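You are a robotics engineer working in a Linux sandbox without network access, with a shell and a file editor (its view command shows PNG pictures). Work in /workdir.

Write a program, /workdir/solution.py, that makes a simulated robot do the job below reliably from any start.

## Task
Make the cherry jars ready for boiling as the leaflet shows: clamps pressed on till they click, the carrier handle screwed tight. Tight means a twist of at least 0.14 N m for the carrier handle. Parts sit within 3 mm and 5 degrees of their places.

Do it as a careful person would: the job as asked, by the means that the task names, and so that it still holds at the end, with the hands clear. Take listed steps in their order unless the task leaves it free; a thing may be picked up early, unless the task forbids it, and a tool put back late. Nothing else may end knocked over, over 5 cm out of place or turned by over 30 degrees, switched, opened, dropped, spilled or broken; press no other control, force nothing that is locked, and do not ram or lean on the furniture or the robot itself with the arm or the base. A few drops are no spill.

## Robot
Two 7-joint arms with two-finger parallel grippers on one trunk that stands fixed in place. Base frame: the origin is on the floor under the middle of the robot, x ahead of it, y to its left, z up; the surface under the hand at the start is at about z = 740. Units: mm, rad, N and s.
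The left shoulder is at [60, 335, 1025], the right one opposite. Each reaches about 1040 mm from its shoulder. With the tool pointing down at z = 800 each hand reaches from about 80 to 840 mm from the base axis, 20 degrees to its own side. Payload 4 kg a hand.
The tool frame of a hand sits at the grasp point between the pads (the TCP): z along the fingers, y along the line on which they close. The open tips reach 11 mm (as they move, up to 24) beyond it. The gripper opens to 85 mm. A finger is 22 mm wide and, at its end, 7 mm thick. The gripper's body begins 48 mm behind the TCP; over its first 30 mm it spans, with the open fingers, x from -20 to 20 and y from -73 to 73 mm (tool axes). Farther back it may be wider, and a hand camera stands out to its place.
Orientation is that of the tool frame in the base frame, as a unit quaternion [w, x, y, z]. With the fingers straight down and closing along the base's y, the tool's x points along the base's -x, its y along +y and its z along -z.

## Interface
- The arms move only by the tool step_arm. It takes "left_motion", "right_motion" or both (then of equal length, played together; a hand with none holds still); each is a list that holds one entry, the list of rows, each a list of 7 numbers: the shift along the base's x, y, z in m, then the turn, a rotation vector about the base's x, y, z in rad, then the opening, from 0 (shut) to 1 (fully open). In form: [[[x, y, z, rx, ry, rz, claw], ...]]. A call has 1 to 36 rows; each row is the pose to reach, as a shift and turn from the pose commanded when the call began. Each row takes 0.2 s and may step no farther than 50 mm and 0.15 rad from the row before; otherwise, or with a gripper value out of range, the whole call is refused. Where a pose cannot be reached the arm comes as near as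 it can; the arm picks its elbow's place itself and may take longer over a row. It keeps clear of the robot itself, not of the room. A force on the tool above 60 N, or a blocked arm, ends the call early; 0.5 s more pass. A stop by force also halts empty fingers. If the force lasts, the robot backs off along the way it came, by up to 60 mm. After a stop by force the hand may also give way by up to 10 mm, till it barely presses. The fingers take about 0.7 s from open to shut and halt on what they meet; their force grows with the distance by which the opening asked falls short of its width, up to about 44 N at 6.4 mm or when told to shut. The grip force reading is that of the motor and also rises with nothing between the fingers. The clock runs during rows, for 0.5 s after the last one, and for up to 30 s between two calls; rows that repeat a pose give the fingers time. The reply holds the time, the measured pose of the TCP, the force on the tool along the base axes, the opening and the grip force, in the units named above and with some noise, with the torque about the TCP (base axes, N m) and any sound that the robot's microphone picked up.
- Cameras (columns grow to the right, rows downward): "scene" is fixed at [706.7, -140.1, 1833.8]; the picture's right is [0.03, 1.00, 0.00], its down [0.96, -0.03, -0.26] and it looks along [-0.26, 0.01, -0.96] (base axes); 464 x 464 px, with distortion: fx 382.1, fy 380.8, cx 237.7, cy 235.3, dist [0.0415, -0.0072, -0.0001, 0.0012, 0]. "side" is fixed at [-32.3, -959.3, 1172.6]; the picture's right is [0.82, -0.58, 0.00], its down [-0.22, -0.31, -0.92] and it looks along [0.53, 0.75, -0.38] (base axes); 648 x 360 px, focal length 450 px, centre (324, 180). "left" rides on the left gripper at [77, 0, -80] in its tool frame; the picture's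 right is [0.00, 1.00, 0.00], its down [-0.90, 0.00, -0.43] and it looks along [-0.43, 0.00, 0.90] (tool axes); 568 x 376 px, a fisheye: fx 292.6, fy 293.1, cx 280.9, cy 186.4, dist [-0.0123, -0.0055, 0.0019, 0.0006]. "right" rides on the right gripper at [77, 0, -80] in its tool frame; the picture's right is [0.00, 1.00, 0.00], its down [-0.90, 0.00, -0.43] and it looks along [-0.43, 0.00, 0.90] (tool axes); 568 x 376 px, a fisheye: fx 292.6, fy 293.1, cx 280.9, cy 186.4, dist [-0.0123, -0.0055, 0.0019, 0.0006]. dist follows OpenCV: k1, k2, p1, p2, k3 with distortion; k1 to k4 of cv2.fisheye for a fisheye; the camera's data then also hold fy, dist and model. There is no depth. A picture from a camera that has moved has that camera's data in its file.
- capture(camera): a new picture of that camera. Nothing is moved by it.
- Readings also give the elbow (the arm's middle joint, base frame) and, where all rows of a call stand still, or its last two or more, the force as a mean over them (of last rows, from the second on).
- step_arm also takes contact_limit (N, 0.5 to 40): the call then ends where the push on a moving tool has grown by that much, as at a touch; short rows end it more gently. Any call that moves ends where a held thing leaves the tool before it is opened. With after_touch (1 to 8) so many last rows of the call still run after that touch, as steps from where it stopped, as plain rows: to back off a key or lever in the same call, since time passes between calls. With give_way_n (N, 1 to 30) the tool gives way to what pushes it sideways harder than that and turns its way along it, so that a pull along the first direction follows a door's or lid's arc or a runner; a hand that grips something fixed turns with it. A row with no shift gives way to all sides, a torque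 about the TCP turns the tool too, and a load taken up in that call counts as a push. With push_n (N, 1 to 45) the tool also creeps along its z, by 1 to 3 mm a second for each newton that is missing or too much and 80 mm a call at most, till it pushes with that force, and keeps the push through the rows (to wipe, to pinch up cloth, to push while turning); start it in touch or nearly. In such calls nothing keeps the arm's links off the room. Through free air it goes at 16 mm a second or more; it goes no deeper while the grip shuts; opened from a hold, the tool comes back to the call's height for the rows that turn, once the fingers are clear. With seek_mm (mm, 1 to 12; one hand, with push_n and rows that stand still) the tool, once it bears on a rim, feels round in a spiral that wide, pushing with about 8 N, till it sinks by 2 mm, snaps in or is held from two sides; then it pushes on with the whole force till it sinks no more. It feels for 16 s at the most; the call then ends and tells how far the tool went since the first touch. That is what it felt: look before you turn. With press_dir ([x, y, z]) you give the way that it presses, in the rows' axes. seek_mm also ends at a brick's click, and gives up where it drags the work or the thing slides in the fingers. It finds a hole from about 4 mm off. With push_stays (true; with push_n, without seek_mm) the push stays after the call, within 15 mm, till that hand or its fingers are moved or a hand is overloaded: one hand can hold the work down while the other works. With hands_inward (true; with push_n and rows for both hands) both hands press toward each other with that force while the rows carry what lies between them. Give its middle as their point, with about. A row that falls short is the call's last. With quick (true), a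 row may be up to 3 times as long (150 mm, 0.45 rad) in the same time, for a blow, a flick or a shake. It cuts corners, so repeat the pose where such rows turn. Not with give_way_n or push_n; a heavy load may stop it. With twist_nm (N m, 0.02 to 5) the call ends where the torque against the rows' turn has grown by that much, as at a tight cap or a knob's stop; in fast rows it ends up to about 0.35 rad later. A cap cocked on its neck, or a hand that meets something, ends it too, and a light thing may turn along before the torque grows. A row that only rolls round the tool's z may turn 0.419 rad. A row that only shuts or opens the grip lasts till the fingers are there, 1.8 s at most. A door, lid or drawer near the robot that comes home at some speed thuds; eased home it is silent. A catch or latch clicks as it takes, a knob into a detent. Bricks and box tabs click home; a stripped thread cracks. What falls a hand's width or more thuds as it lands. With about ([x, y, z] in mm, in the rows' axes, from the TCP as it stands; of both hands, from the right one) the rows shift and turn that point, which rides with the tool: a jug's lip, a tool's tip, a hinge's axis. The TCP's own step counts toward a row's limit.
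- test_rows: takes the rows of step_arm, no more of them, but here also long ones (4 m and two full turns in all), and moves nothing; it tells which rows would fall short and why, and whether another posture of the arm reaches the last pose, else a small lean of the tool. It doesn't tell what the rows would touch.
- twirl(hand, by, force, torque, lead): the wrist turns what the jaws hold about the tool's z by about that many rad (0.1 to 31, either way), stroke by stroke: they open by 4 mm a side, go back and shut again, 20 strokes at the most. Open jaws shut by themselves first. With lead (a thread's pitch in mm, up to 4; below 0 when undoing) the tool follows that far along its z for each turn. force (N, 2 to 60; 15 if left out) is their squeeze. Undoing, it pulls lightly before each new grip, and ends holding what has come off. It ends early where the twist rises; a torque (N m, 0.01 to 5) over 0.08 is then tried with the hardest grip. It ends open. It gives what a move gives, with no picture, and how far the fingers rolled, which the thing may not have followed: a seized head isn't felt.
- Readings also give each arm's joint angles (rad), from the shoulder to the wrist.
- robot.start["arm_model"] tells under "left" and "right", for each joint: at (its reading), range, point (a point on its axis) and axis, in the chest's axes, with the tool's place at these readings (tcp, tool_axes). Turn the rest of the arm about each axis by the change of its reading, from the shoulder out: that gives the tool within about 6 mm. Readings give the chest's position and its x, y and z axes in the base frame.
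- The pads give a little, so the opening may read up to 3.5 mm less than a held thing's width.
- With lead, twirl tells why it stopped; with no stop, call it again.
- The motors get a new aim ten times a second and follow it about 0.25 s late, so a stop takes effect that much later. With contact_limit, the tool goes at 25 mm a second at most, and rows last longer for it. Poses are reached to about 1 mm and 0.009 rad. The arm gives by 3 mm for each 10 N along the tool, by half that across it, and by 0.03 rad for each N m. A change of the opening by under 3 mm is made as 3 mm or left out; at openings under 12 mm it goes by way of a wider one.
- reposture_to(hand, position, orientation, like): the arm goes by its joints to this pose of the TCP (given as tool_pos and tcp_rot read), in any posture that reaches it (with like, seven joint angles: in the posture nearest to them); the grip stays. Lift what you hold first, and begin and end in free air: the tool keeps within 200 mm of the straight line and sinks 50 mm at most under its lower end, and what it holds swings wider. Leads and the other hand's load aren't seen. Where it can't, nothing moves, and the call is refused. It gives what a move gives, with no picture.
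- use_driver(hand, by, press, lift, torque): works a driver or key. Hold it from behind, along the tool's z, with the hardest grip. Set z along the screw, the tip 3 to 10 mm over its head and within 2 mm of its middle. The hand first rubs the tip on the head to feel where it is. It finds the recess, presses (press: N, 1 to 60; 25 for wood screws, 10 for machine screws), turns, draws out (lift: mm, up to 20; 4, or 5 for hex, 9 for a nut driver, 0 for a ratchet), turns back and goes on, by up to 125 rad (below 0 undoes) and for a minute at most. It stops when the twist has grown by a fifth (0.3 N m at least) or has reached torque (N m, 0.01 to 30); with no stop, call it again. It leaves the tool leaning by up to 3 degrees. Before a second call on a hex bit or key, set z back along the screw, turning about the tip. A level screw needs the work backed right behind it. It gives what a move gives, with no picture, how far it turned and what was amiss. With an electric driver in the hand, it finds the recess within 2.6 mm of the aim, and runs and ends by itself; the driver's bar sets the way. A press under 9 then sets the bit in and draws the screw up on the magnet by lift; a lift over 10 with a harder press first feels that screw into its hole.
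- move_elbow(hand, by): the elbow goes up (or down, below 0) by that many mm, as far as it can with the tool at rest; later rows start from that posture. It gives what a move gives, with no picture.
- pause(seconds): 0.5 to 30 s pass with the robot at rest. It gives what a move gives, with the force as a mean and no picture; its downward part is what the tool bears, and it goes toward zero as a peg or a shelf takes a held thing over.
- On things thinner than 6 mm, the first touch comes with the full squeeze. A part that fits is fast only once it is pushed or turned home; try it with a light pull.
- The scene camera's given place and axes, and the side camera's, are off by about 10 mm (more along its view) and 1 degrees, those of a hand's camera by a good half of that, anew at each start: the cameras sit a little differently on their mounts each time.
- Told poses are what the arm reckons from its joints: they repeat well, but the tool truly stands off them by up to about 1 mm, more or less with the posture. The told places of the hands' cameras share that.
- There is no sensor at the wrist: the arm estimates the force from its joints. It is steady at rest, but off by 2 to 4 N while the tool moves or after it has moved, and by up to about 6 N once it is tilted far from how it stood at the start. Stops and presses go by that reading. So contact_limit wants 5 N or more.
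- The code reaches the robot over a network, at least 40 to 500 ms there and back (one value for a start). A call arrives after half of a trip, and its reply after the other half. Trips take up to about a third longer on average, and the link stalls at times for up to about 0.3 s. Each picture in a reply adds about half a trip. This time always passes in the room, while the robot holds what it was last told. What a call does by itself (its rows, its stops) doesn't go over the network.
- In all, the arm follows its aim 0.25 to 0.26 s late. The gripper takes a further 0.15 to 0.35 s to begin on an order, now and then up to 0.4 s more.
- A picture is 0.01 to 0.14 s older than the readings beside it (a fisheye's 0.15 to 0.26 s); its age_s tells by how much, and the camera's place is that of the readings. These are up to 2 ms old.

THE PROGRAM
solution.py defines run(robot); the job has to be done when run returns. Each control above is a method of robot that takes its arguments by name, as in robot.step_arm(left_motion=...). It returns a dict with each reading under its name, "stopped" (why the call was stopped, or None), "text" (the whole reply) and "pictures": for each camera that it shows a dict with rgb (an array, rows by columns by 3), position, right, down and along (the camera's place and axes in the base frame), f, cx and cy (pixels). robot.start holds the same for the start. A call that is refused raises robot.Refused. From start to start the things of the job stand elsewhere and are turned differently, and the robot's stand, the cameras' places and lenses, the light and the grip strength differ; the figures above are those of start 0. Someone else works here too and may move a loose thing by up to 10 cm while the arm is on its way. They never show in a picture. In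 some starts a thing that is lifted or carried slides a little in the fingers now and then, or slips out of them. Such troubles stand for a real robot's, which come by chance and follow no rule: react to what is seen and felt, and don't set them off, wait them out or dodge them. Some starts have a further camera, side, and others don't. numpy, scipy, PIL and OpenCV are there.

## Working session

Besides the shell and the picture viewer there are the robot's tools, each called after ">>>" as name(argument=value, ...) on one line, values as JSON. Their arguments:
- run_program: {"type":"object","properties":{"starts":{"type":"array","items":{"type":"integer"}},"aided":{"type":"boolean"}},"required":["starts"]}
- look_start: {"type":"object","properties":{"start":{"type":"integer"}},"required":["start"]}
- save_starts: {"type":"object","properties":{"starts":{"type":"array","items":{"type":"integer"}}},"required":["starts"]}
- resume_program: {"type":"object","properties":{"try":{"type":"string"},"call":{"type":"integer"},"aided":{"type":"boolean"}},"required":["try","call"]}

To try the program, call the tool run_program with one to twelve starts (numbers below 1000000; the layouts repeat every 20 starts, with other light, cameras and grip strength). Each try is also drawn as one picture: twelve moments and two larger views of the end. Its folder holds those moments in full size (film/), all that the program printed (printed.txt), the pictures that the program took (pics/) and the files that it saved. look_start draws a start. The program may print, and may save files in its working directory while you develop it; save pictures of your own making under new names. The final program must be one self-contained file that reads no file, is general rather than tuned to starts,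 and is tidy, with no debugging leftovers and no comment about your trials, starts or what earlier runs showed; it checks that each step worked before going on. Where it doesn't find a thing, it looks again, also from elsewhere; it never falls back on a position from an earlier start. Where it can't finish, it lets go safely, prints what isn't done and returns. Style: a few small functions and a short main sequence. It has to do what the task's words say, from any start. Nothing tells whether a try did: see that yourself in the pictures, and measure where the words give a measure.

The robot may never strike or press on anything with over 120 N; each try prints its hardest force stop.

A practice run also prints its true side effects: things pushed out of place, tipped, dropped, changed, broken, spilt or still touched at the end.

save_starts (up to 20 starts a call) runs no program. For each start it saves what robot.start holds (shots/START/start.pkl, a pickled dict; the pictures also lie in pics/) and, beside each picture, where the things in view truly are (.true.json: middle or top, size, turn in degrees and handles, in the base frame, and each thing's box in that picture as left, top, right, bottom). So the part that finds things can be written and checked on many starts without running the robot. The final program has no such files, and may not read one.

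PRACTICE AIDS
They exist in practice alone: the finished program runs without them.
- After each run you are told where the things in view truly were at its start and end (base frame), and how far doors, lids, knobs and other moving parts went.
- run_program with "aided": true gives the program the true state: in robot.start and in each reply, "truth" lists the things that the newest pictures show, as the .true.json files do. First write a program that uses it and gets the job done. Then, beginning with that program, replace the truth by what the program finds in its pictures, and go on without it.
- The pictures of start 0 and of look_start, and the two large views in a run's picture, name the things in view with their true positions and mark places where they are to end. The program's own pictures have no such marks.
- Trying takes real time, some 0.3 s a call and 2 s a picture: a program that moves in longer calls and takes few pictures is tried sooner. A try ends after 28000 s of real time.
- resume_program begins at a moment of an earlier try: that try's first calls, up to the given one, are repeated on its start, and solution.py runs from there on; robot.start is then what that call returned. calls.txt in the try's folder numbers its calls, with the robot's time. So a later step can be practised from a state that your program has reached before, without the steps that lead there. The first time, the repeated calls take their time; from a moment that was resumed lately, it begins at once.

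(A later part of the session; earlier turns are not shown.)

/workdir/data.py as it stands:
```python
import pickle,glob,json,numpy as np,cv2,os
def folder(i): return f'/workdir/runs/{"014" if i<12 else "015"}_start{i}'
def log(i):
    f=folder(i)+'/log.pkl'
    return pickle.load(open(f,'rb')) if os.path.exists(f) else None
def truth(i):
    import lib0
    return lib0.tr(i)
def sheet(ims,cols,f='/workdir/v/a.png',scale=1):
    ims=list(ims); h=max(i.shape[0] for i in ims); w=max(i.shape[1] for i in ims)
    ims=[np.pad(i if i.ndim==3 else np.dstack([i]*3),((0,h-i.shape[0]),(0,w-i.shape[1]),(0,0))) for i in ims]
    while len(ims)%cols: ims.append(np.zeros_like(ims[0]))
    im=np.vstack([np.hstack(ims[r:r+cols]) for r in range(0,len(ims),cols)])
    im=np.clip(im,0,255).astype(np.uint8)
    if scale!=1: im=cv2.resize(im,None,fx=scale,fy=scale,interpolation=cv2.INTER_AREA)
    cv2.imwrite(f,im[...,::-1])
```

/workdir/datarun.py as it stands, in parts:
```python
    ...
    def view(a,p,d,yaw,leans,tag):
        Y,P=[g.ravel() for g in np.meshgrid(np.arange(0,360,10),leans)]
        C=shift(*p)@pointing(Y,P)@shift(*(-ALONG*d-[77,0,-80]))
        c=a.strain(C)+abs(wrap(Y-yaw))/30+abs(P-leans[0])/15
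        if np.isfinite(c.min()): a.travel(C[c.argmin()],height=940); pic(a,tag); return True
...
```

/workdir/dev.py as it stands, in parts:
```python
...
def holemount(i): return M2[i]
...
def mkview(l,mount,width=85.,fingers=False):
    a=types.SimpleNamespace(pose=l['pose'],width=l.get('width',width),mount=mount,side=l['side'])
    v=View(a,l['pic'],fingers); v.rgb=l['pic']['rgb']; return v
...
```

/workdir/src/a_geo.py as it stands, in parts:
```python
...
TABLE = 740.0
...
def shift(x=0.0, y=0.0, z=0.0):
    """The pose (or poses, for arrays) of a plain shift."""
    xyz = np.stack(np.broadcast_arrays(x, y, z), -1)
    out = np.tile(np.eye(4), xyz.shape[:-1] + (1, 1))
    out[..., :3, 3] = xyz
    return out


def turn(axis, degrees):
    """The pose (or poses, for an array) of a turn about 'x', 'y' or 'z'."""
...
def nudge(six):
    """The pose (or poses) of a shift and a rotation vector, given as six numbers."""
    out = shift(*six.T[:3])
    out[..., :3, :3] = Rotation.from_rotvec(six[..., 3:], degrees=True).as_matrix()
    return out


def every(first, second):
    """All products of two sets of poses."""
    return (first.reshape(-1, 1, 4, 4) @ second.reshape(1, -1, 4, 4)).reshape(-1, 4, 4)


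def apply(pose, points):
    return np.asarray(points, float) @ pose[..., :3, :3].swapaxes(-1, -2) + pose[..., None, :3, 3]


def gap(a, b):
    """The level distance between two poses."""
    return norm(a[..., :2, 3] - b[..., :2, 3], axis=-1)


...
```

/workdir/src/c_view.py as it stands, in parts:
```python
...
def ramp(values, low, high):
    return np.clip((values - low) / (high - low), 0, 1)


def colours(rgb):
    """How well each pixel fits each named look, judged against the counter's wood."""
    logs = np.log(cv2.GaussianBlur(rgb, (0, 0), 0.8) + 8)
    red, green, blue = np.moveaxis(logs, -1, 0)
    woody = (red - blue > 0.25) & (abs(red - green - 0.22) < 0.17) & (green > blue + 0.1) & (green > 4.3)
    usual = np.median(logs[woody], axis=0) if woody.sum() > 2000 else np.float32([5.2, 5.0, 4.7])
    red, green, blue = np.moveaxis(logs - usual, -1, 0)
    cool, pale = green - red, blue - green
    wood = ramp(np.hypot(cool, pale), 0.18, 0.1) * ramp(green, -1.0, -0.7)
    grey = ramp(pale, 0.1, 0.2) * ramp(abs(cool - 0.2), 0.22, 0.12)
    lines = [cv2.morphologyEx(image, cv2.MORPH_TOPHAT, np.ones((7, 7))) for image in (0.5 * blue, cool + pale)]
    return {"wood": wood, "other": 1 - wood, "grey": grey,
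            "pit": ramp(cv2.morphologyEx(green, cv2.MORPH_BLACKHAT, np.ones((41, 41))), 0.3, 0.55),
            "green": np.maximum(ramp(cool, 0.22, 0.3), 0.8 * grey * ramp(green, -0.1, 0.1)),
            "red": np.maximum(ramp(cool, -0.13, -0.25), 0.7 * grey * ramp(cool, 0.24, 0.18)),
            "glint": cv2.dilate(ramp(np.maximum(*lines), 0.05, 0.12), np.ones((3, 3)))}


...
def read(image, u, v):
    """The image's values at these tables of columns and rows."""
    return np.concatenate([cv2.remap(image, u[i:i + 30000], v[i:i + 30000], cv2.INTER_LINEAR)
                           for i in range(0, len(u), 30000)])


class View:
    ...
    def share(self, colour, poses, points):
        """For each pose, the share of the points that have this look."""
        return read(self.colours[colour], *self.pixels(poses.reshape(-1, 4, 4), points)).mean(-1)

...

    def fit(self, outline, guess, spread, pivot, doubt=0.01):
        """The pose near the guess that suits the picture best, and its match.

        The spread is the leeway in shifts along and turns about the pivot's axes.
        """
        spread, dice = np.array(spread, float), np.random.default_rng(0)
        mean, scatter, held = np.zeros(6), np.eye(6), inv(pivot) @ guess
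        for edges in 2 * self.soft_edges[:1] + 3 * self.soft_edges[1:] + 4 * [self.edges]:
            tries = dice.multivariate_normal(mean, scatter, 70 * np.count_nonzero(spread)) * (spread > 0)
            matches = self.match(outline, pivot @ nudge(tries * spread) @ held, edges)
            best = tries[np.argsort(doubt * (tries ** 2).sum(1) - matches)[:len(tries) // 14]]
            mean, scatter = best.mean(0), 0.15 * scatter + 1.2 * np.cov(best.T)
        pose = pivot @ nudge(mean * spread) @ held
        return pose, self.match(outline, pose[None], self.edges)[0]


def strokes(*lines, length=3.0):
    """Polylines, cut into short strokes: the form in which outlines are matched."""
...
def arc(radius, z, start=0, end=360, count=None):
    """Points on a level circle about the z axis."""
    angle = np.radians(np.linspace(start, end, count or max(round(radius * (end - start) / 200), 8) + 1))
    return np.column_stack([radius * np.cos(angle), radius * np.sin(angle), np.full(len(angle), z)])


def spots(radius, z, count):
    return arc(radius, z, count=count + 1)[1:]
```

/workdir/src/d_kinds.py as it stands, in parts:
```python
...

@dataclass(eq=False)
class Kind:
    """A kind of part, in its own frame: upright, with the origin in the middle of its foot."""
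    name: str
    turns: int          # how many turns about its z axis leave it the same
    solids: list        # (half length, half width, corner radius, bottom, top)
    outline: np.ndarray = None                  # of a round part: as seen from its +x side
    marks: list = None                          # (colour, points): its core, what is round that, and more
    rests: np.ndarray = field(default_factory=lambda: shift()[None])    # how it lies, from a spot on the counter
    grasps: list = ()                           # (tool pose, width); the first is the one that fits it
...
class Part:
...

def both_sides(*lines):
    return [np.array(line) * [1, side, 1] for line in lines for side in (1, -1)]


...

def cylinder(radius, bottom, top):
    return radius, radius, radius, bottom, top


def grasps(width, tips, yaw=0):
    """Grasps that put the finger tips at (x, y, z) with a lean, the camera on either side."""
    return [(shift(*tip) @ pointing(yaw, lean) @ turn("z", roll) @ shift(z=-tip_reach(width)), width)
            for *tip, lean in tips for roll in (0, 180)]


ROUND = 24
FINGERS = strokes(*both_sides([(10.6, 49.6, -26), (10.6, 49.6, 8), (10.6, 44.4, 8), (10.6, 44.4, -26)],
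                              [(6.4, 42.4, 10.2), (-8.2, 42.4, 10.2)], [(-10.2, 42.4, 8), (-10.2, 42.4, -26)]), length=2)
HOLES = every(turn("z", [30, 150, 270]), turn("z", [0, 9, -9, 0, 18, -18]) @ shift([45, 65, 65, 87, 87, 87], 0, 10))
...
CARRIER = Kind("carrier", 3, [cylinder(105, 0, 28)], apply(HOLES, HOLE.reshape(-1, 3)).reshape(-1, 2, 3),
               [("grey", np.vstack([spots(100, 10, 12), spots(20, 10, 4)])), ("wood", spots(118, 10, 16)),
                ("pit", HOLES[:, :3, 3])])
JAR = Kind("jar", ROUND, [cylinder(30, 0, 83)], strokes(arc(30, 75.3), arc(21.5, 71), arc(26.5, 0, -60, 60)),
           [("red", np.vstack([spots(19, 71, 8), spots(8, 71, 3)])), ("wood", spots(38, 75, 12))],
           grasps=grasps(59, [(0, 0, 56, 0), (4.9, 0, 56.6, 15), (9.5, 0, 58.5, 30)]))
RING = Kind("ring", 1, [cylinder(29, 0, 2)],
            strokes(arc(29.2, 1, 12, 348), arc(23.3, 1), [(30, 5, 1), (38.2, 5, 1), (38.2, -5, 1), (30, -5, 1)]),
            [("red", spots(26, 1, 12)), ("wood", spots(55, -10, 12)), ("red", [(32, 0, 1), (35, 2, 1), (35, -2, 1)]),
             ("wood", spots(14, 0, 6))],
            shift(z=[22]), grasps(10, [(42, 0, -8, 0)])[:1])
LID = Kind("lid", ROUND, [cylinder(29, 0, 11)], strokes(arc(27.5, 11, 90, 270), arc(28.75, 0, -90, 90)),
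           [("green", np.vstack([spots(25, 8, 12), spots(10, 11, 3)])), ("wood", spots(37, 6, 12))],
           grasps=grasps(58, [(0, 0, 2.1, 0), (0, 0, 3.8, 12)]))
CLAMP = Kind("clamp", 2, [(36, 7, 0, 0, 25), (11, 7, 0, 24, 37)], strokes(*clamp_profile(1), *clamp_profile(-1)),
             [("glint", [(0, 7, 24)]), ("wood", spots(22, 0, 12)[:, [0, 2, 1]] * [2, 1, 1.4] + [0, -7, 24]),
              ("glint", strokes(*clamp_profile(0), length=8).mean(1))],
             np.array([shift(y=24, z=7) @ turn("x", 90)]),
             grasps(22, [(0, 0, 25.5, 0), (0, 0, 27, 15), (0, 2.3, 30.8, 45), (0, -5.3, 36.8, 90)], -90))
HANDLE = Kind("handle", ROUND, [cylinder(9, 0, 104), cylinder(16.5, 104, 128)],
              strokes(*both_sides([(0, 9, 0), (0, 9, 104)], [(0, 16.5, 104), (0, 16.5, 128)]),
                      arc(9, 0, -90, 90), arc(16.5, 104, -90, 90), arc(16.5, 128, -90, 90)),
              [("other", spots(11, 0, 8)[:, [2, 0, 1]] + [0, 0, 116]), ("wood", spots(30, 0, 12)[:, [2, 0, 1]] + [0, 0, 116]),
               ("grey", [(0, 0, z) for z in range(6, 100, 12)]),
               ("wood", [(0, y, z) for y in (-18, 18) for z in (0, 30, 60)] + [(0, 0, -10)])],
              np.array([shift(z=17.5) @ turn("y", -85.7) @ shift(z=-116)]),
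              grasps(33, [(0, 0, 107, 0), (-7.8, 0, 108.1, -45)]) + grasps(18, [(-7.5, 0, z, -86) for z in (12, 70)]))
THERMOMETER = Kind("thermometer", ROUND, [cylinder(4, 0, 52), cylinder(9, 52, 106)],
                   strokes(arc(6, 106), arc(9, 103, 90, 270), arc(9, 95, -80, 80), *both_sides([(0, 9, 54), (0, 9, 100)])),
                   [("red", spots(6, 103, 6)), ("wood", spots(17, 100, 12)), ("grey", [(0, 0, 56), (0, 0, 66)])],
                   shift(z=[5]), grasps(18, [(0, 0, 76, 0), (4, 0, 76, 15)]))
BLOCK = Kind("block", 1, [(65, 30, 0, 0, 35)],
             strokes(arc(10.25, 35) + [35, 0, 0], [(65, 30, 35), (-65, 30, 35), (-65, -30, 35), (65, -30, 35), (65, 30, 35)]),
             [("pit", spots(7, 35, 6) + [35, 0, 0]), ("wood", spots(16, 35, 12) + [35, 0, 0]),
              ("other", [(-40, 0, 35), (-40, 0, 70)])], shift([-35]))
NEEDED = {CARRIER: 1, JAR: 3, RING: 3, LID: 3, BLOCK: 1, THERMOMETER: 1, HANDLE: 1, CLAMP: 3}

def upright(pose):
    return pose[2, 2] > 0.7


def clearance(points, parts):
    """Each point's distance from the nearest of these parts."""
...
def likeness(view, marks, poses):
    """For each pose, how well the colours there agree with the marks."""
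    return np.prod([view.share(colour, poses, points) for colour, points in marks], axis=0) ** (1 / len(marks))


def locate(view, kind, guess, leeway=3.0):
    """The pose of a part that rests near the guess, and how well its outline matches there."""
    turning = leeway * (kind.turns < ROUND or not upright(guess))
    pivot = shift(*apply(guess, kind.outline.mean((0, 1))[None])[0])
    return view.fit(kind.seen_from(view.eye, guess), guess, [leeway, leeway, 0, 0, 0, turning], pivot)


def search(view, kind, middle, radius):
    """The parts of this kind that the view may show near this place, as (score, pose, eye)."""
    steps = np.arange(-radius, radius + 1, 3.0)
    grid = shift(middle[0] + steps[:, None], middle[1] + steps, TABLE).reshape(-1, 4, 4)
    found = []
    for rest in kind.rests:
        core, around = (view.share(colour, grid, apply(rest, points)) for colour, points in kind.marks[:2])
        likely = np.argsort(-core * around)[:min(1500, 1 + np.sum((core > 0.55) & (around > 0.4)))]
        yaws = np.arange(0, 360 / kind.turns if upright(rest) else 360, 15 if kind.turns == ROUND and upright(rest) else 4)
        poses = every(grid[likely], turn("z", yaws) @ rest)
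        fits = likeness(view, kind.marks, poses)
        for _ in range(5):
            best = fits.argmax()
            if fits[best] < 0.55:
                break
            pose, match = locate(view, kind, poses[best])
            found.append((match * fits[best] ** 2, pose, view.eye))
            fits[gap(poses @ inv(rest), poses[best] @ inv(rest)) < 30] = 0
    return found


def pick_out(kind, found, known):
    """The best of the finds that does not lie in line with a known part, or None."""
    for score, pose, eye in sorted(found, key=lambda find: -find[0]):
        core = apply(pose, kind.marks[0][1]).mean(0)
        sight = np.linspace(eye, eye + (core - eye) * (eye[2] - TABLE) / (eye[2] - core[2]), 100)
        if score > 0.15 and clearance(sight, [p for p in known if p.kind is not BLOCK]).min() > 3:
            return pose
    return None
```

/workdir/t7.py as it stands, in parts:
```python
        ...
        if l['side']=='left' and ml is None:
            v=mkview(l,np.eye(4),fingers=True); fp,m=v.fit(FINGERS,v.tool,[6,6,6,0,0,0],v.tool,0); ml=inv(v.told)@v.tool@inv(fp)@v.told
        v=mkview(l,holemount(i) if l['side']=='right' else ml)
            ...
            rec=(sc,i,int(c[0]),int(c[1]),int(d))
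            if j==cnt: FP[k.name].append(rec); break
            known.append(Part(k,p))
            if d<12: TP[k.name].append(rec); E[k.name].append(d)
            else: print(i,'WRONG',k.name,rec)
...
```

View /workdir/v/a.png

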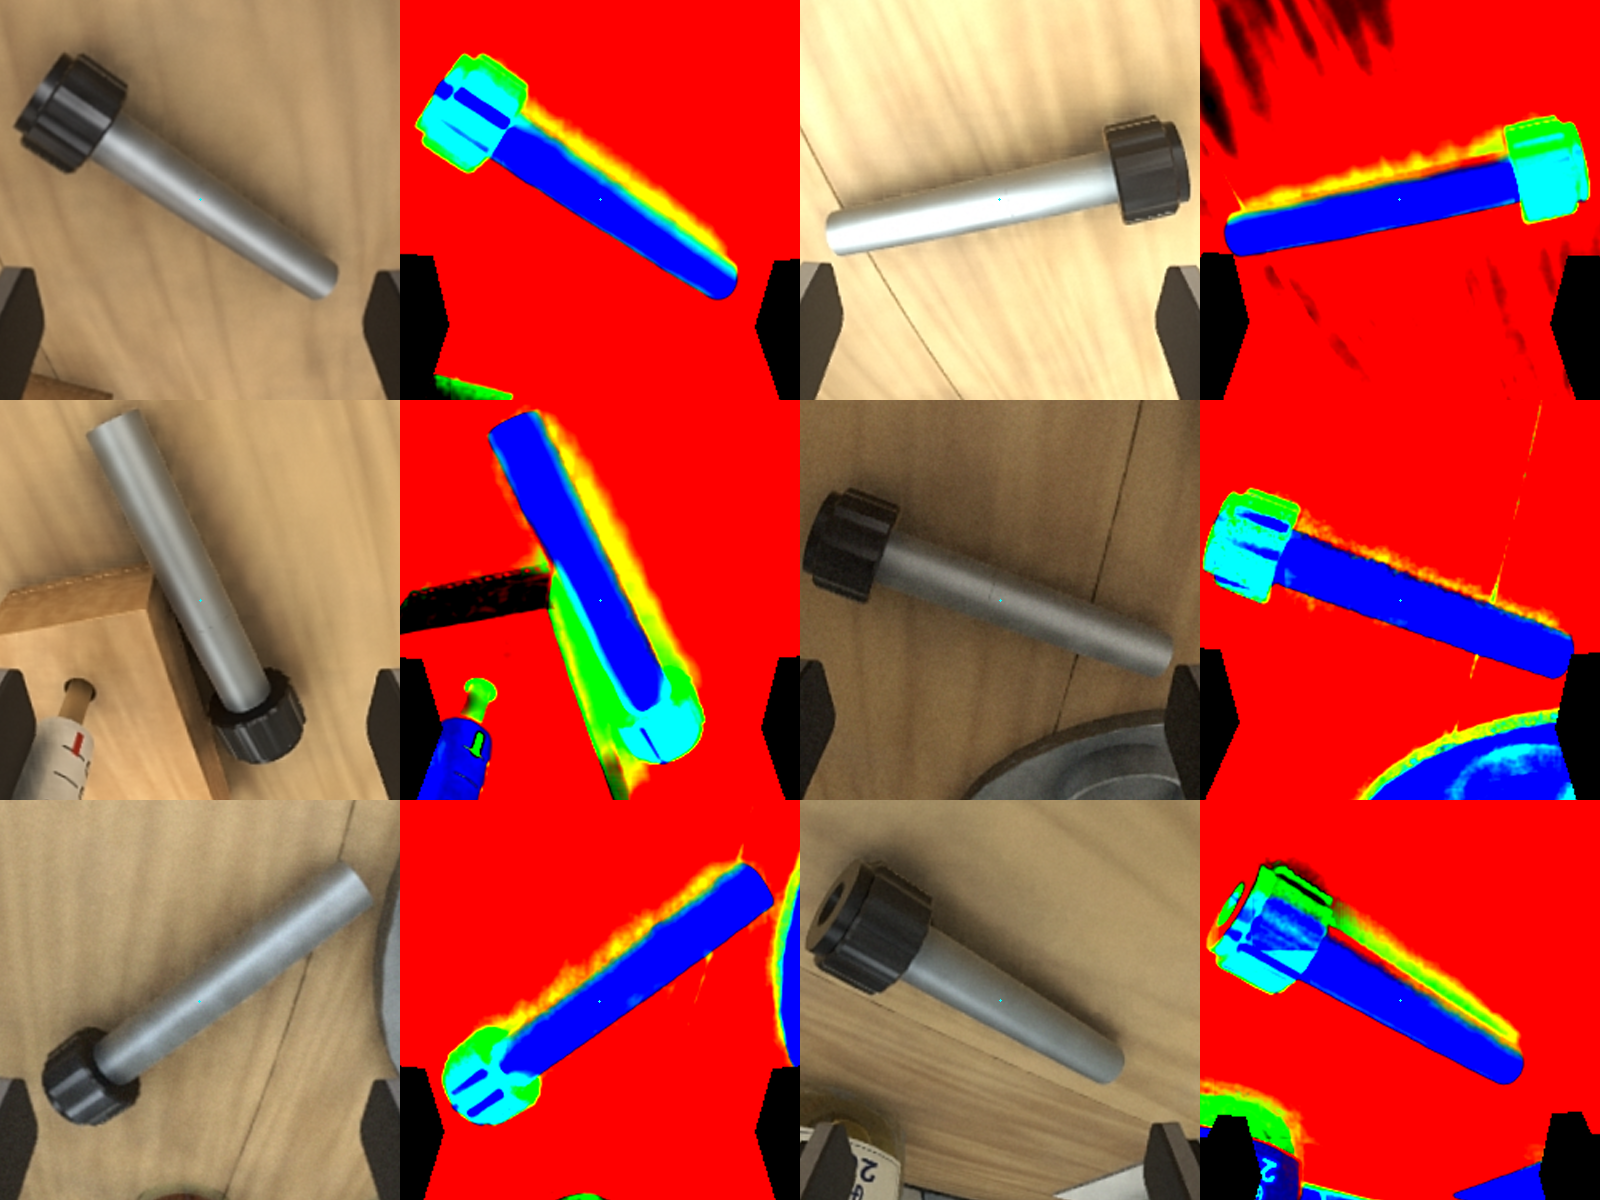

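```bash
cd /workdir; python - <<'E'
s=open('src/c_view.py').read()
s=s.replace('''    def fit(self, outline, guess, spread, pivot, doubt=0.01):''','''    def fit(self, outline, guess, spread, pivot, marks=(), doubt=0.01):''')
s=s.replace('''            matches = self.match(outline, pivot @ nudge(tries * spread) @ held, edges)
''','''            poses = pivot @ nudge(tries * spread) @ held
            matches = self.match(outline, poses, edges) + sum(self.share(c, poses, at) for c, at in marks)
''')
open('src/c_view.py','w').write(s)
s=open('src/d_kinds.py').read()
a=s.index('HANDLE = Kind'); b=s.index('THERMOMETER = Kind')
s=s[:a]+'''HANDLE = Kind("handle", ROUND, [cylinder(9, 0, 104), cylinder(16.5, 104, 128)],
              strokes(*handle_profile(0), arc(9, 0, -90, 90), arc(16.5, 104, -90, 90), arc(14, 128, -90, 90)),
              [("other", spots(11, 0, 8)[:, [2, 0, 1]] + [0, 0, 116]),
               ("wood", spots(30, 0, 12)[:, [2, 0, 1]] + [0, 0, 116]), ("grey", [(0, 0, z) for z in range(6, 100, 12)]),
               ("other", strokes(*handle_profile(-2), length=12).mean(1)),
               ("wood", strokes(*handle_profile(3), length=12).mean(1))],
              np.array([shift(z=17.5) @ turn("y", -85.7) @ shift(z=-116)]),
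              grasps(33, [(0, 0, 107, 0), (-7.8, 0, 108.1, -45)]) + grasps(18, [(-7.5, 0, z, -86) for z in (12, 70)]))
'''+s[b:]
s=s.replace('''def cylinder(''','''def handle_profile(out):
    """The sides of the handle's shaft and knob, moved outward by so much."""
    return both_sides([(0, 9 + out, 0), (0, 9 + out, 100)], [(0, 16.5 + out, 104), (0, 16.5 + out, 123)])


def cylinder(''')
s=s.replace("[leeway, leeway, 0, 0, 0, turning], pivot)","[leeway, leeway, 0, 0, 0, turning], pivot, kind.marks[2:])")
a=s.index('        likely = np.argsort'); b=s.index('def pick_out')
s=s[:a]+'''        likely = np.argsort(-core * around)[:min(800, 1 + np.sum((core > 0.55) & (around > 0.4)))]
        poses = every(grid[likely], turn("z", np.arange(0, 360 / kind.turns if upright(rest) else 360, 4)) @ rest)
        alike = likeness(view, kind.marks, poses)
        poses = poses[np.argsort(-alike)[:min(3000, np.sum(alike > 0.55))]]
        if len(poses):
            promise = likeness(view, kind.marks, poses) + 0.5 * view.match(kind.outline, poses, view.soft_edges[0])
            poses = poses[np.argsort(-promise)]
        while len(poses) and len(found) < 5:
            pose, match = locate(view, kind, poses[0])
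            found.append((match * likeness(view, kind.marks, poses[0])[0] ** 3, pose, view.eye))
            poses = poses[gap(poses @ inv(rest), poses[0] @ inv(rest)) > 30]
    return found


'''+s[b:]
s=s.replace("if score > 0.15 and clearance","if score > 0.15 and core[0] < FARTHEST and clearance")
s=s.replace("ROUND = 24\n","ROUND = 24\nFARTHEST = 890.0\n")
open('src/d_kinds.py','w').write(s)
s=open('t7.py').read()
s=s.replace("v.tool,0)","v.tool,doubt=0)").replace("if j==cnt: FP[k.name].append(rec); break","if j==cnt:\n                if d>30: FP[k.name].append(rec)\n                break")
open('t7.py','w').write(s)
E
export OMP_NUM_THREADS=1; (S='range(0,10)' python t7.py > o1 2>&1 &); S='range(10,20)' python t7.py > o2 2>&1; sleep 15; cat o1 o2
```

```text
1 missing ring
3 missing ring
5 WRONG thermometer (0.3, 5, 667, -125, 377)
carrier time 9.5 err [0.7 1. ] median 0.74 worst [(0.6, 7, 488, -299, 0), (0.63, 6, 540, -219, 0), (0.66, 4, 489, -219, 0)]
   FP 0 []
jar time 6.4 err [1.2 3.2] median 0.48 worst [(0.25, 9, 712, -11, 0), (0.27, 5, 608, 255, 0), (0.27, 6, 736, -337, 0)]
   FP 1 [(0.16, 2, 400, -364, 294)]
ring time 10.2 err [1.1 2.6] median 0.54 worst [(0.18, 1, 342, -401, 4), (0.25, 0, 356, -623, 1), (0.3, 4, 322, -621, 2)]
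   FP 0 []
lid time 6.3 err [2.3 3.6] median 0.82 worst [(0.67, 5, 319, -118, 1), (0.7, 2, 306, -124, 2), (0.71, 0, 629, 7, 1)]
   FP 0 []
block time 15.7 err [0.8 1.7] median 0.68 worst [(0.45, 7, 669, -500, 1), (0.54, 6, 602, -497, 1), (0.64, 0, 586, -496, 0)]
   FP 0 []
thermometer time 4.8 err [1.4 1.9] median 0.34 worst [(0.18, 9, 656, -483, 1), (0.19, 6, 602, -536, 1), (0.2, 7, 668, -540, 1)]
   FP 2 [(0.22, 3, 639, -441, 194), (0.16, 4, 470, -20, 492)]
handle time 29.2 err [1.5 2.7] median 0.35 worst [(0.23, 2, 534, -536, 2), (0.27, 9, 859, -287, 2), (0.33, 1, 505, -592, 2)]
   FP 1 [(0.16, 7, 723, -72, 598)]
clamp time 18.6 err [3.1 4.7] median 0.4 worst [(0.26, 0, 254, -135, 2), (0.33, 2, 411, 171, 4), (0.35, 2, 409, 347, 3)]
   FP 2 [(0.3, 2, 882, -605, 616), (0.19, 1, 819, -586, 789)]
11 missing ring
15 missing ring
17 missing ring
18 missing ring
carrier time 9.1 err [0.4 0.9] median 0.85 worst [(0.79, 10, 624, -270, 0), (0.79, 14, 540, -169, 0), (0.81, 16, 565, -214, 0)]
   FP 0 []
jar time 6.4 err [1.6 3.8] median 0.5 worst [(0.19, 16, 376, -132, 1), (0.24, 10, 718, -66, 0), (0.27, 19, 679, 137, 2)]
   FP 4 [(0.17, 13, 346, -346, 397), (0.16, 19, 450, -534, 525), (0.15, 15, 371, -533, 468), (0.15, 11, 415, -478, 479)]
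ring time 9.0 err [0.9 1.8] median 0.56 worst [(0.15, 14, 473, -596, 2), (0.34, 11, 422, -574, 1), (0.38, 17, 393, -584, 1)]
   FP 0 []
lid time 6.4 err [2.6 4.3] median 0.82 worst [(0.67, 11, 316, 255, 3), (0.68, 16, 423, 319, 4), (0.7, 15, 341, -115, 1)]
   FP 0 []
block time 15.3 err [1.2 2.4] median 0.68 worst [(0.46, 18, 660, -500, 1), (0.51, 10, 650, -514, 2), (0.51, 17, 551, -482, 1)]
   FP 0 []
thermometer time 4.4 err [1.1 1.4] median 0.32 worst [(0.17, 11, 645, -511, 0), (0.23, 19, 627, -439, 1), (0.3, 18, 655, -540, 1)]
   FP 1 [(0.16, 13, 678, -325, 281)]
handle time 29.4 err [0.6 2.9] median 0.38 worst [(0.31, 18, 777, -429, 2), (0.32, 17, 753, -338, 0), (0.33, 19, 307, -311, 3)]
   FP 3 [(0.17, 15, 802, -157, 536), (0.16, 19, 763, -87, 504), (0.15, 17, 752, -98, 240)]
clamp time 18.8 err [3.6 7.7] median 0.4 worst [(0.27, 13, 372, 281, 3), (0.29, 19, 393, 213, 4), (0.3, 10, 446, -64, 1)]
   FP 4 [(0.28, 19, 873, -605, 779), (0.16, 10, 331, -290, 170), (0.15, 13, 347, -350, 302), (0.15, 11, 445, -512, 470)]
```

```bash
cd /workdir; python - <<'E'
s=open('src/d_kinds.py').read()
a=s.index('def pick_out')
s=s[:a]+'''def pick_out(finds, wanted, known):
    """The wanted parts among the finds: the best attested first, and none in line with a known part."""
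    def attested(find):
        return sum(sorted(f.score for f in finds if f.kind is find.kind and gap(f.pose, find.pose) < 12)[-2:])

    parts, wanted = [], list(wanted)
    for find in sorted(finds, key=lambda f: -attested(f) - f.score):
        core = apply(find.pose, find.kind.marks[0][1]).mean(0)
        sight = np.linspace(find.eye, find.eye + (core - find.eye) * (find.eye[2] - TABLE) / (find.eye[2] - core[2]), 100)
        free = clearance(sight, [p for p in known + parts if p.kind.hides]).min() > 3
        if find.kind in wanted and attested(find) > 0.15 and core[0] < FARTHEST and free:
            parts.append(Part(find.kind, find.pose)); parts[-1].sc=attested(find)
            wanted.remove(find.kind)
    return parts
'''
s=s.replace("p.kind.hides","p.kind is not BLOCK")
s=s.replace('''found.append((match * likeness(view, kind.marks, poses[0])[0] ** 3, pose, view.eye))''','''found.append(Find(kind, pose, match * likeness(view, kind.marks, poses[0])[0] ** 3, view.eye))''')
s=s.replace("near this place, as (score, pose, eye).","near this place.")
s=s.replace('''def both_sides(''','''@dataclass(eq=False)
class Find:
    kind: Kind
    pose: np.ndarray
    score: float
    eye: np.ndarray


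def both_sides(''')
s=s.replace("NEEDED = {CARRIER: 1, JAR: 3, RING: 3, LID: 3, BLOCK: 1, THERMOMETER: 1, HANDLE: 1, CLAMP: 3}","NEEDED = [CARRIER, BLOCK, HANDLE, THERMOMETER] + 3 * [JAR, RING, LID, CLAMP]")
open('src/d_kinds.py','w').write(s)
E
cat > t7.py <<'E'
from dev import *
import time,sys
NAMES={'carrier':'jar carrier','jar':'cherry jar','ring':'rubber ring','lid':'glass lid','clamp':'spring clamp','handle':'carrier handle','thermometer':'thermometer','block':'holder block'}
MID={'carrier':(0,0,14),'jar':(0,0,41),'ring':(4.5,0,1),'lid':(0,0,5),'clamp':(0,0,18.5),'handle':(0,0,64),'thermometer':(0,0,53),'block':(0,0,17)}
K=list(dict.fromkeys(NEEDED))
TP={k.name:[] for k in K}; FP={k.name:[] for k in K}; E={k.name:[] for k in K}
for i in eval(os.environ.get('S','range(20)')):
    L=log(i)
    if not L: continue
    tr=truth(i)+[t for l in L for t in l['truth'] if t['name']=='holder block'][:1]
    ml=None; F=[]
    for n,l in enumerate(L):
        if l['tag']!='survey': continue
        if l['side']=='left' and ml is None:
            v=mkview(l,np.eye(4),fingers=True); fp,m=v.fit(FINGERS,v.tool,[6,6,6,0,0,0],v.tool,doubt=0); ml=inv(v.told)@v.tool@inv(fp)@v.told
        v=mkview(l,holemount(i) if l['side']=='right' else ml)
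        for k in K: F+=search(v,k,v.eye,330)
    P=pick_out(F,NEEDED,[]); X=pick_out(F,K[2:],P)
    if len(P)<16: print(i,'missing',[k.name for k in K if sum(p.kind is k for p in P)<NEEDED.count(k)])
    for q in P+X:
        k=q.kind; tt=[t for t in tr if t['name']==NAMES[k.name]]
        c=apply(q.pose,[MID[k.name]])[0]; d=min([norm(c[:2]-t['centre'][:2]) for t in tt]+[999])
        rec=(round(float(q.sc),2),i,int(c[0]),int(c[1]),int(d))
        if q in X: FP[k.name].append(rec)
        elif d<12: TP[k.name].append(rec); E[k.name].append(d)
        else: print(i,'WRONG',k.name,rec)
for k in K:
    n=k.name; s=sorted(TP[n])
    print(n,'err',np.percentile(E[n],[50,95]).round(1),'median',s[len(s)//2][0],'worst',s[:3],'FP',sorted(FP[n])[::-1][:3])
E
export OMP_NUM_THREADS=1; (S='range(0,10)' python t7.py > o1 2>&1 &); S='range(10,20)' python t7.py > o2 2>&1; sleep 15; cat o1 o2
```

```text
2 WRONG clamp (0.6, 2, 882, -605, 616)
3 missing ['ring']
carrier err [0.7 1. ] median 1.34 worst [(1.06, 7, 488, -299, 0), (1.14, 6, 540, -219, 0), (1.26, 4, 489, -219, 0)] FP []
block err [0.8 1.7] median 1.13 worst [(0.45, 7, 669, -500, 1), (0.54, 6, 602, -497, 1), (0.64, 0, 586, -496, 0)] FP []
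handle err [1.9 2.7] median 0.54 worst [(0.36, 6, 689, -479, 0), (0.39, 7, 322, -517, 0), (0.44, 2, 534, -536, 2)] FP [(0.31, 7, 766, -76, 625), (0.28, 5, 751, -35, 169), (0.28, 2, 780, -107, 495)]
thermometer err [1.4 2.7] median 0.35 worst [(0.16, 5, 572, -488, 3), (0.19, 6, 602, -536, 1), (0.2, 7, 668, -540, 1)] FP []
jar err [1.2 3.2] median 0.77 worst [(0.3, 9, 437, 283, 2), (0.48, 5, 608, 255, 0), (0.49, 6, 736, -337, 0)] FP []
ring err [1.1 5. ] median 0.85 worst [(0.15, 1, 317, -579, 5), (0.18, 1, 329, -489, 5), (0.25, 0, 356, -623, 1)] FP []
lid err [2.3 3.6] median 1.56 worst [(1.33, 5, 319, -118, 1), (1.35, 0, 629, 7, 1), (1.35, 2, 306, -124, 2)] FP []
clamp err [3.  4.7] median 0.78 worst [(0.41, 1, 333, 328, 1), (0.51, 0, 254, -135, 2), (0.62, 4, 565, 234, 3)] FP [(0.4, 2, 409, 347, 3), (0.19, 1, 819, -586, 789)]
11 missing ['ring']
15 missing ['ring']
17 missing ['ring']
18 missing ['ring']
carrier err [0.4 0.9] median 1.53 worst [(1.34, 11, 414, -239, 0), (1.34, 16, 565, -214, 0), (1.43, 14, 540, -169, 0)] FP []
block err [1.2 2.4] median 0.99 worst [(0.46, 18, 660, -500, 1), (0.51, 10, 650, -514, 2), (0.61, 11, 637, -474, 1)] FP []
handle err [0.6 2.9] median 0.69 worst [(0.4, 10, 854, -448, 1), (0.61, 17, 753, -338, 0), (0.63, 18, 777, -429, 2)] FP [(0.28, 13, 691, -146, 213), (0.27, 19, 763, -87, 504), (0.25, 10, 811, -154, 296)]
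thermometer err [1.1 1.4] median 0.4 worst [(0.17, 11, 645, -511, 0), (0.3, 18, 655, -540, 1), (0.32, 10, 661, -551, 1)] FP [(0.19, 17, 806, -102, 493)]
jar err [1.6 3.8] median 0.69 worst [(0.31, 16, 376, -132, 1), (0.39, 10, 718, -66, 0), (0.39, 13, 462, 240, 3)] FP []
ring err [0.9 1.8] median 0.99 worst [(0.26, 14, 473, -596, 2), (0.42, 10, 516, -680, 0), (0.52, 13, 279, -508, 1)] FP []
lid err [2.6 4.3] median 1.56 worst [(0.68, 16, 423, 319, 4), (1.31, 11, 316, 255, 3), (1.32, 17, 286, -189, 2)] FP []
clamp err [3.6 7.7] median 0.76 worst [(0.4, 13, 372, 281, 3), (0.58, 19, 393, 213, 4), (0.6, 10, 446, -64, 1)] FP [(0.55, 19, 873, -605, 779), (0.16, 10, 331, -290, 170), (0.15, 13, 347, -350, 302)]
```

```bash
cd /workdir; python - <<'E'
s=open('src/d_kinds.py').read()
s=s.replace('''        return sum(sorted(f.score for f in finds if f.kind is find.kind and gap(f.pose, find.pose) < 12)[-2:])
''','''        others = [f for f in finds if f.kind is find.kind and norm(f.eye - find.eye) > 50]
        return find.score + 0.9 * max([f.score for f in others if gap(f.pose, find.pose) < 12], default=0)
''').replace("key=lambda f: -attested(f) - f.score)","key=attested, reverse=True)")
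open('src/d_kinds.py','w').write(s)
E
export OMP_NUM_THREADS=1; (S='range(0,10)' python t7.py > o1 2>&1 &); S='range(10,20)' python t7.py > o2 2>&1; sleep 15; cat o1 o2 | grep -v '^lid\|^carrier'
```

```text
1 missing ['ring']
3 missing ['ring']
block err [0.8 1.7] median 1.08 worst [(0.45, 7, 669, -500, 1), (0.54, 6, 602, -497, 1), (0.64, 0, 586, -496, 0)] FP []
handle err [1.9 2.7] median 0.51 worst [(0.36, 6, 689, -479, 0), (0.39, 7, 322, -517, 0), (0.42, 2, 534, -536, 2)] FP [(0.3, 7, 766, -76, 625), (0.27, 2, 780, -107, 495), (0.27, 1, 673, 9, 626)]
thermometer err [1.4 2.7] median 0.35 worst [(0.16, 5, 572, -488, 3), (0.19, 6, 602, -536, 1), (0.2, 7, 668, -540, 1)] FP []
jar err [1.2 3.2] median 0.74 worst [(0.3, 9, 437, 283, 2), (0.46, 5, 608, 255, 0), (0.46, 9, 712, -11, 0)] FP []
ring err [1.1 4.2] median 0.81 worst [(0.17, 1, 329, -489, 5), (0.25, 0, 356, -623, 1), (0.27, 1, 342, -401, 4)] FP []
clamp err [3.1 4.7] median 0.74 worst [(0.35, 2, 409, 347, 3), (0.41, 1, 333, 328, 1), (0.49, 0, 254, -135, 2)] FP [(0.3, 2, 882, -605, 616), (0.22, 1, 326, -588, 571)]
11 missing ['ring']
15 missing ['ring']
17 missing ['ring']
18 missing ['ring']
block err [1.2 2.4] median 0.94 worst [(0.46, 18, 660, -500, 1), (0.51, 10, 650, -514, 2), (0.61, 11, 637, -474, 1)] FP []
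handle err [0.6 2.9] median 0.66 worst [(0.4, 10, 854, -448, 1), (0.58, 17, 753, -338, 0), (0.6, 18, 777, -429, 2)] FP [(0.26, 13, 691, -146, 213), (0.25, 19, 763, -87, 504), (0.24, 10, 811, -154, 296)]
thermometer err [1.1 1.4] median 0.4 worst [(0.17, 11, 645, -511, 0), (0.3, 18, 655, -540, 1), (0.32, 10, 661, -551, 1)] FP [(0.2, 17, 772, -105, 473)]
jar err [1.6 3.8] median 0.67 worst [(0.29, 16, 376, -132, 1), (0.38, 10, 718, -66, 0), (0.39, 13, 462, 240, 3)] FP []
ring err [0.9 1.8] median 0.94 worst [(0.25, 14, 473, -596, 2), (0.42, 10, 516, -680, 0), (0.52, 13, 279, -508, 1)] FP []
clamp err [3.6 7.7] median 0.73 worst [(0.38, 13, 372, 281, 3), (0.55, 19, 393, 213, 4), (0.57, 10, 446, -64, 1)] FP [(0.28, 19, 873, -605, 779), (0.16, 11, 423, -491, 444), (0.16, 10, 331, -290, 170)]
```

```bash
cd /workdir; sed -i 's/return {"wood": wood, "other": 1 - wood, "grey": grey,/return {"wood": wood, "other": 1 - wood, "grey": grey, "dark": ramp(green, -0.35, -0.65),/' src/c_view.py; sed -i 's/\[("other", spots(11, 0, 8)/[("dark", spots(11, 0, 8)/' src/d_kinds.py
cat > t9.py <<'E'
from dev import *
ims=[]
for i in (1,0,14,18):
    L=log(i)
    for l in L[2:4]:
        v=mkview(l,holemount(i)); 
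        for t in [t for t in truth(i) if t['name']=='rubber ring']:
            p=shift(*t['centre'][:2],762)@turn('z',t['yaw']-90)@shift(-4.5)
            print(i,[round(float(v.share(c,p,q)[0]),2) for c,q in RING.marks],round(float(locate(v,RING,p)[1]),2),end=' | ')
        print()
    if i<2: ims+=[v.rgb,255*np.dstack([v.colours['red'],v.colours['wood']*.5,v.colours['dark']])]
sheet(ims,2)
E
python t9.py; export OMP_NUM_THREADS=1; (S='range(0,10)' python t7.py > o1 2>&1 &); S='range(10,20)' python t7.py > o2 2>&1; sleep 15; cat o1 o2 | grep  '^handle\|WRONG'
```

```text
1 [0.85, 0.96, 0.89, 0.59] 0.22 | 1 [0.9, 0.8, 0.79, 0.34] 0.25 | 1 [0.74, 0.75, 0.59, 0.52] 0.22 | 
1 [0.51, 0.77, 0.54, 0.37] 0.27 | 1 [0.48, 0.71, 0.45, 0.34] 0.22 | 1 [0.46, 0.77, 0.2, 0.45] 0.24 | 
0 [0.83, 0.79, 0.0, 1.0] 0.42 | 0 [1.0, 0.75, 1.0, 0.82] 0.43 | 0 [1.0, 0.92, 1.0, 0.67] 0.35 | 
0 [1.0, 0.98, 1.0, 0.96] 0.59 | 0 [1.0, 0.95, 1.0, 0.97] 0.57 | 0 [0.83, 0.65, 1.0, 0.95] 0.4 | 
14 [1.0, 0.95, 1.0, 1.0] 0.55 | 14 [1.0, 0.89, 1.0, 0.98] 0.42 | 14 [1.0, 0.9, 1.0, 0.67] 0.37 | 
14 [1.0, 1.0, 1.0, 1.0] 0.64 | 14 [1.0, 1.0, 1.0, 1.0] 0.64 | 14 [0.83, 0.81, 0.0, 0.86] 0.33 | 
18 [1.0, 0.96, 1.0, 0.78] 0.31 | 18 [1.0, 0.91, 1.0, 0.77] 0.32 | 18 [1.0, 0.92, 1.0, 0.69] 0.31 | 
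18 [1.0, 1.0, 1.0, 0.84] 0.48 | 18 [1.0, 0.99, 1.0, 0.94] 0.51 | 18 [0.77, 0.69, 0.0, 0.89] 0.3 | 
handle err [0.9 2.7] median 0.49 worst [(0.34, 6, 689, -480, 0), (0.39, 7, 322, -517, 0), (0.41, 2, 534, -536, 2)] FP [(0.2, 9, 335, 58, 626), (0.18, 3, 186, 35, 624), (0.17, 6, 286, 97, 703)]
handle err [0.7 2.7] median 0.57 worst [(0.36, 10, 854, -448, 1), (0.48, 19, 308, -312, 2), (0.53, 17, 753, -338, 0)] FP [(0.2, 10, 329, 86, 748), (0.19, 13, 193, -254, 500), (0.17, 18, 333, 78, 673)]
```

View /workdir/v/a.png

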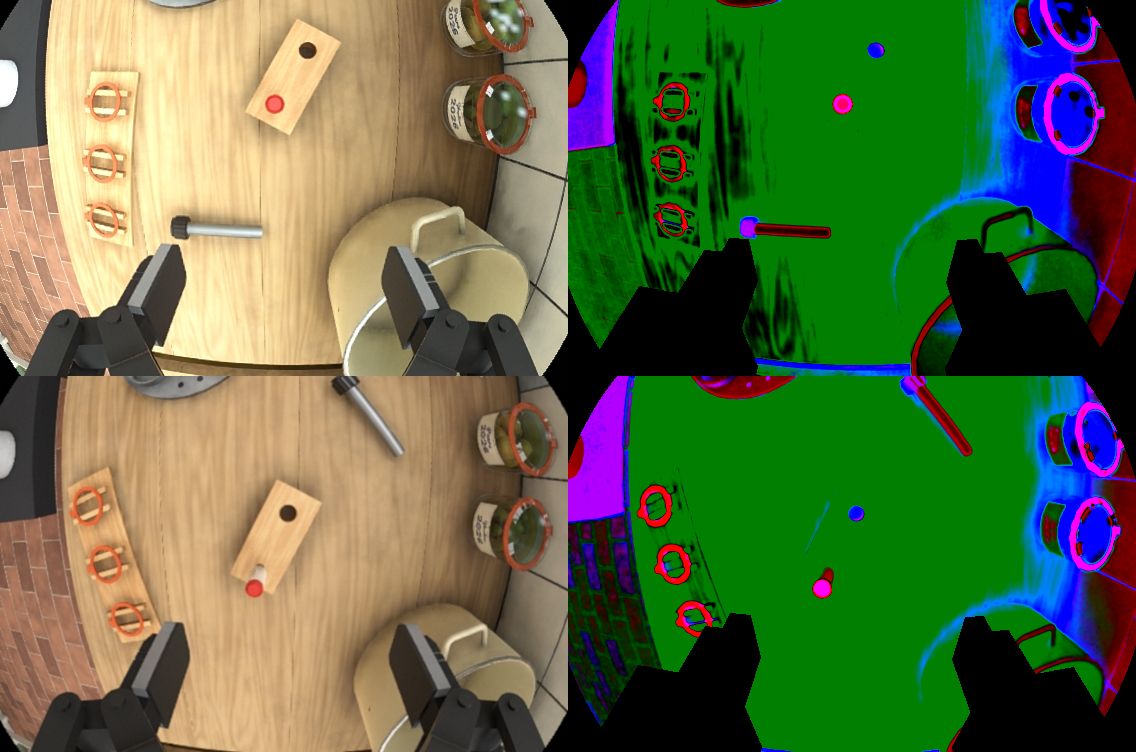

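```bash
cd /workdir; python - <<'E'
s=open('src/c_view.py').read()
s=s.replace('''    wood = ramp(np.hypot(cool, pale), 0.18, 0.1) * ramp(green, -1.0, -0.7)
''','''    clipped = (rgb[..., 0] > 248) & (rgb[..., 2] < 225)
    cool[clipped] = np.minimum(cool[clipped], 0)
    wood = ramp(np.hypot(cool, pale), 0.18, 0.1) * ramp(green, -1.0, -0.7)
''')
open('src/c_view.py','w').write(s)
E
python t9.py | head -2; grep -n "twirl\|push_n\|snap" -r runs/01[0-3]_start*/printed.txt | cut -c1-420 | head -20; cat runs/013_start20/calls.txt | tail -30 | cut -c1-200
```

```text
1 [0.85, 0.96, 0.89, 0.85] 0.24 | 1 [0.9, 0.8, 0.79, 0.7] 0.31 | 1 [0.74, 0.75, 0.59, 0.66] 0.22 | 
1 [0.51, 1.0, 0.54, 0.74] 0.26 | 1 [0.48, 0.99, 0.45, 0.89] 0.42 | 1 [0.46, 1.0, 0.2, 0.9] 0.34 | 
runs/012_start0/printed.txt:25:twirl p [ 455.2 -202.2  892.2] err [0. 0. 0.] f [-1.3  0.5  2.1] w 0.0 g 34.5 ['fingers rolled: 4.538', 'strokes: 2']
runs/013_start0/printed.txt:22:push p [ 431.  -144.7  865.5] err [0. 0. 0.] f [-9.1 -2.4 30.9] w 22.1 g 43.5 ['heard: snap']
runs/013_start20/printed.txt:15:twirl p [ 457.5 -204.5  886.4] err [0. 0. 0.] f [-0.7  1.8 -0.3] w 50.4 g 0.0 ['fingers rolled: 12.008', 'strokes: 5']
runs/013_start20/printed.txt:18:twirl p [ 456.7 -204.3  885.9] err [0. 0. 0.] f [-1.   1.1 -0.7] w 50.4 g 0.0 ['fingers rolled: 12.008', 'strokes: 6']
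runs/013_start20/printed.txt:21:twirl p [ 455.7 -204.3  885.9] err [0. 0. 0.] f [-0.1  1.4 -1.2] w 50.4 g 0.0 ['fingers rolled: 0.716', 'strokes: 2']
16 27.6 s step_arm
17 28.6 s step_arm
18 31.8 s step_arm
19 32.6 s step_arm
20 32.7 s capture
21 33.6 s step_arm
22 33.7 s capture
23 37.2 s step_arm
24 37.4 s capture
25 54.6 s step_arm
26 54.7 s capture
27 106.5 s twirl
28 106.6 s capture
29 169.1 s twirl
30 169.2 s capture
31 184.8 s twirl
32 184.9 s capture
33 186.2 s step_arm
34 187.0 s step_arm
35 191.0 s step_arm
36 192.2 s step_arm
37 193.8 s step_arm
38 195.2 s step_arm
39 197.6 s step_arm
40 198.4 s step_arm
41 198.5 s capture
42 203.8 s step_arm
43 205.2 s step_arm
44 206.3 s step_arm
45 206.3 s capture
```

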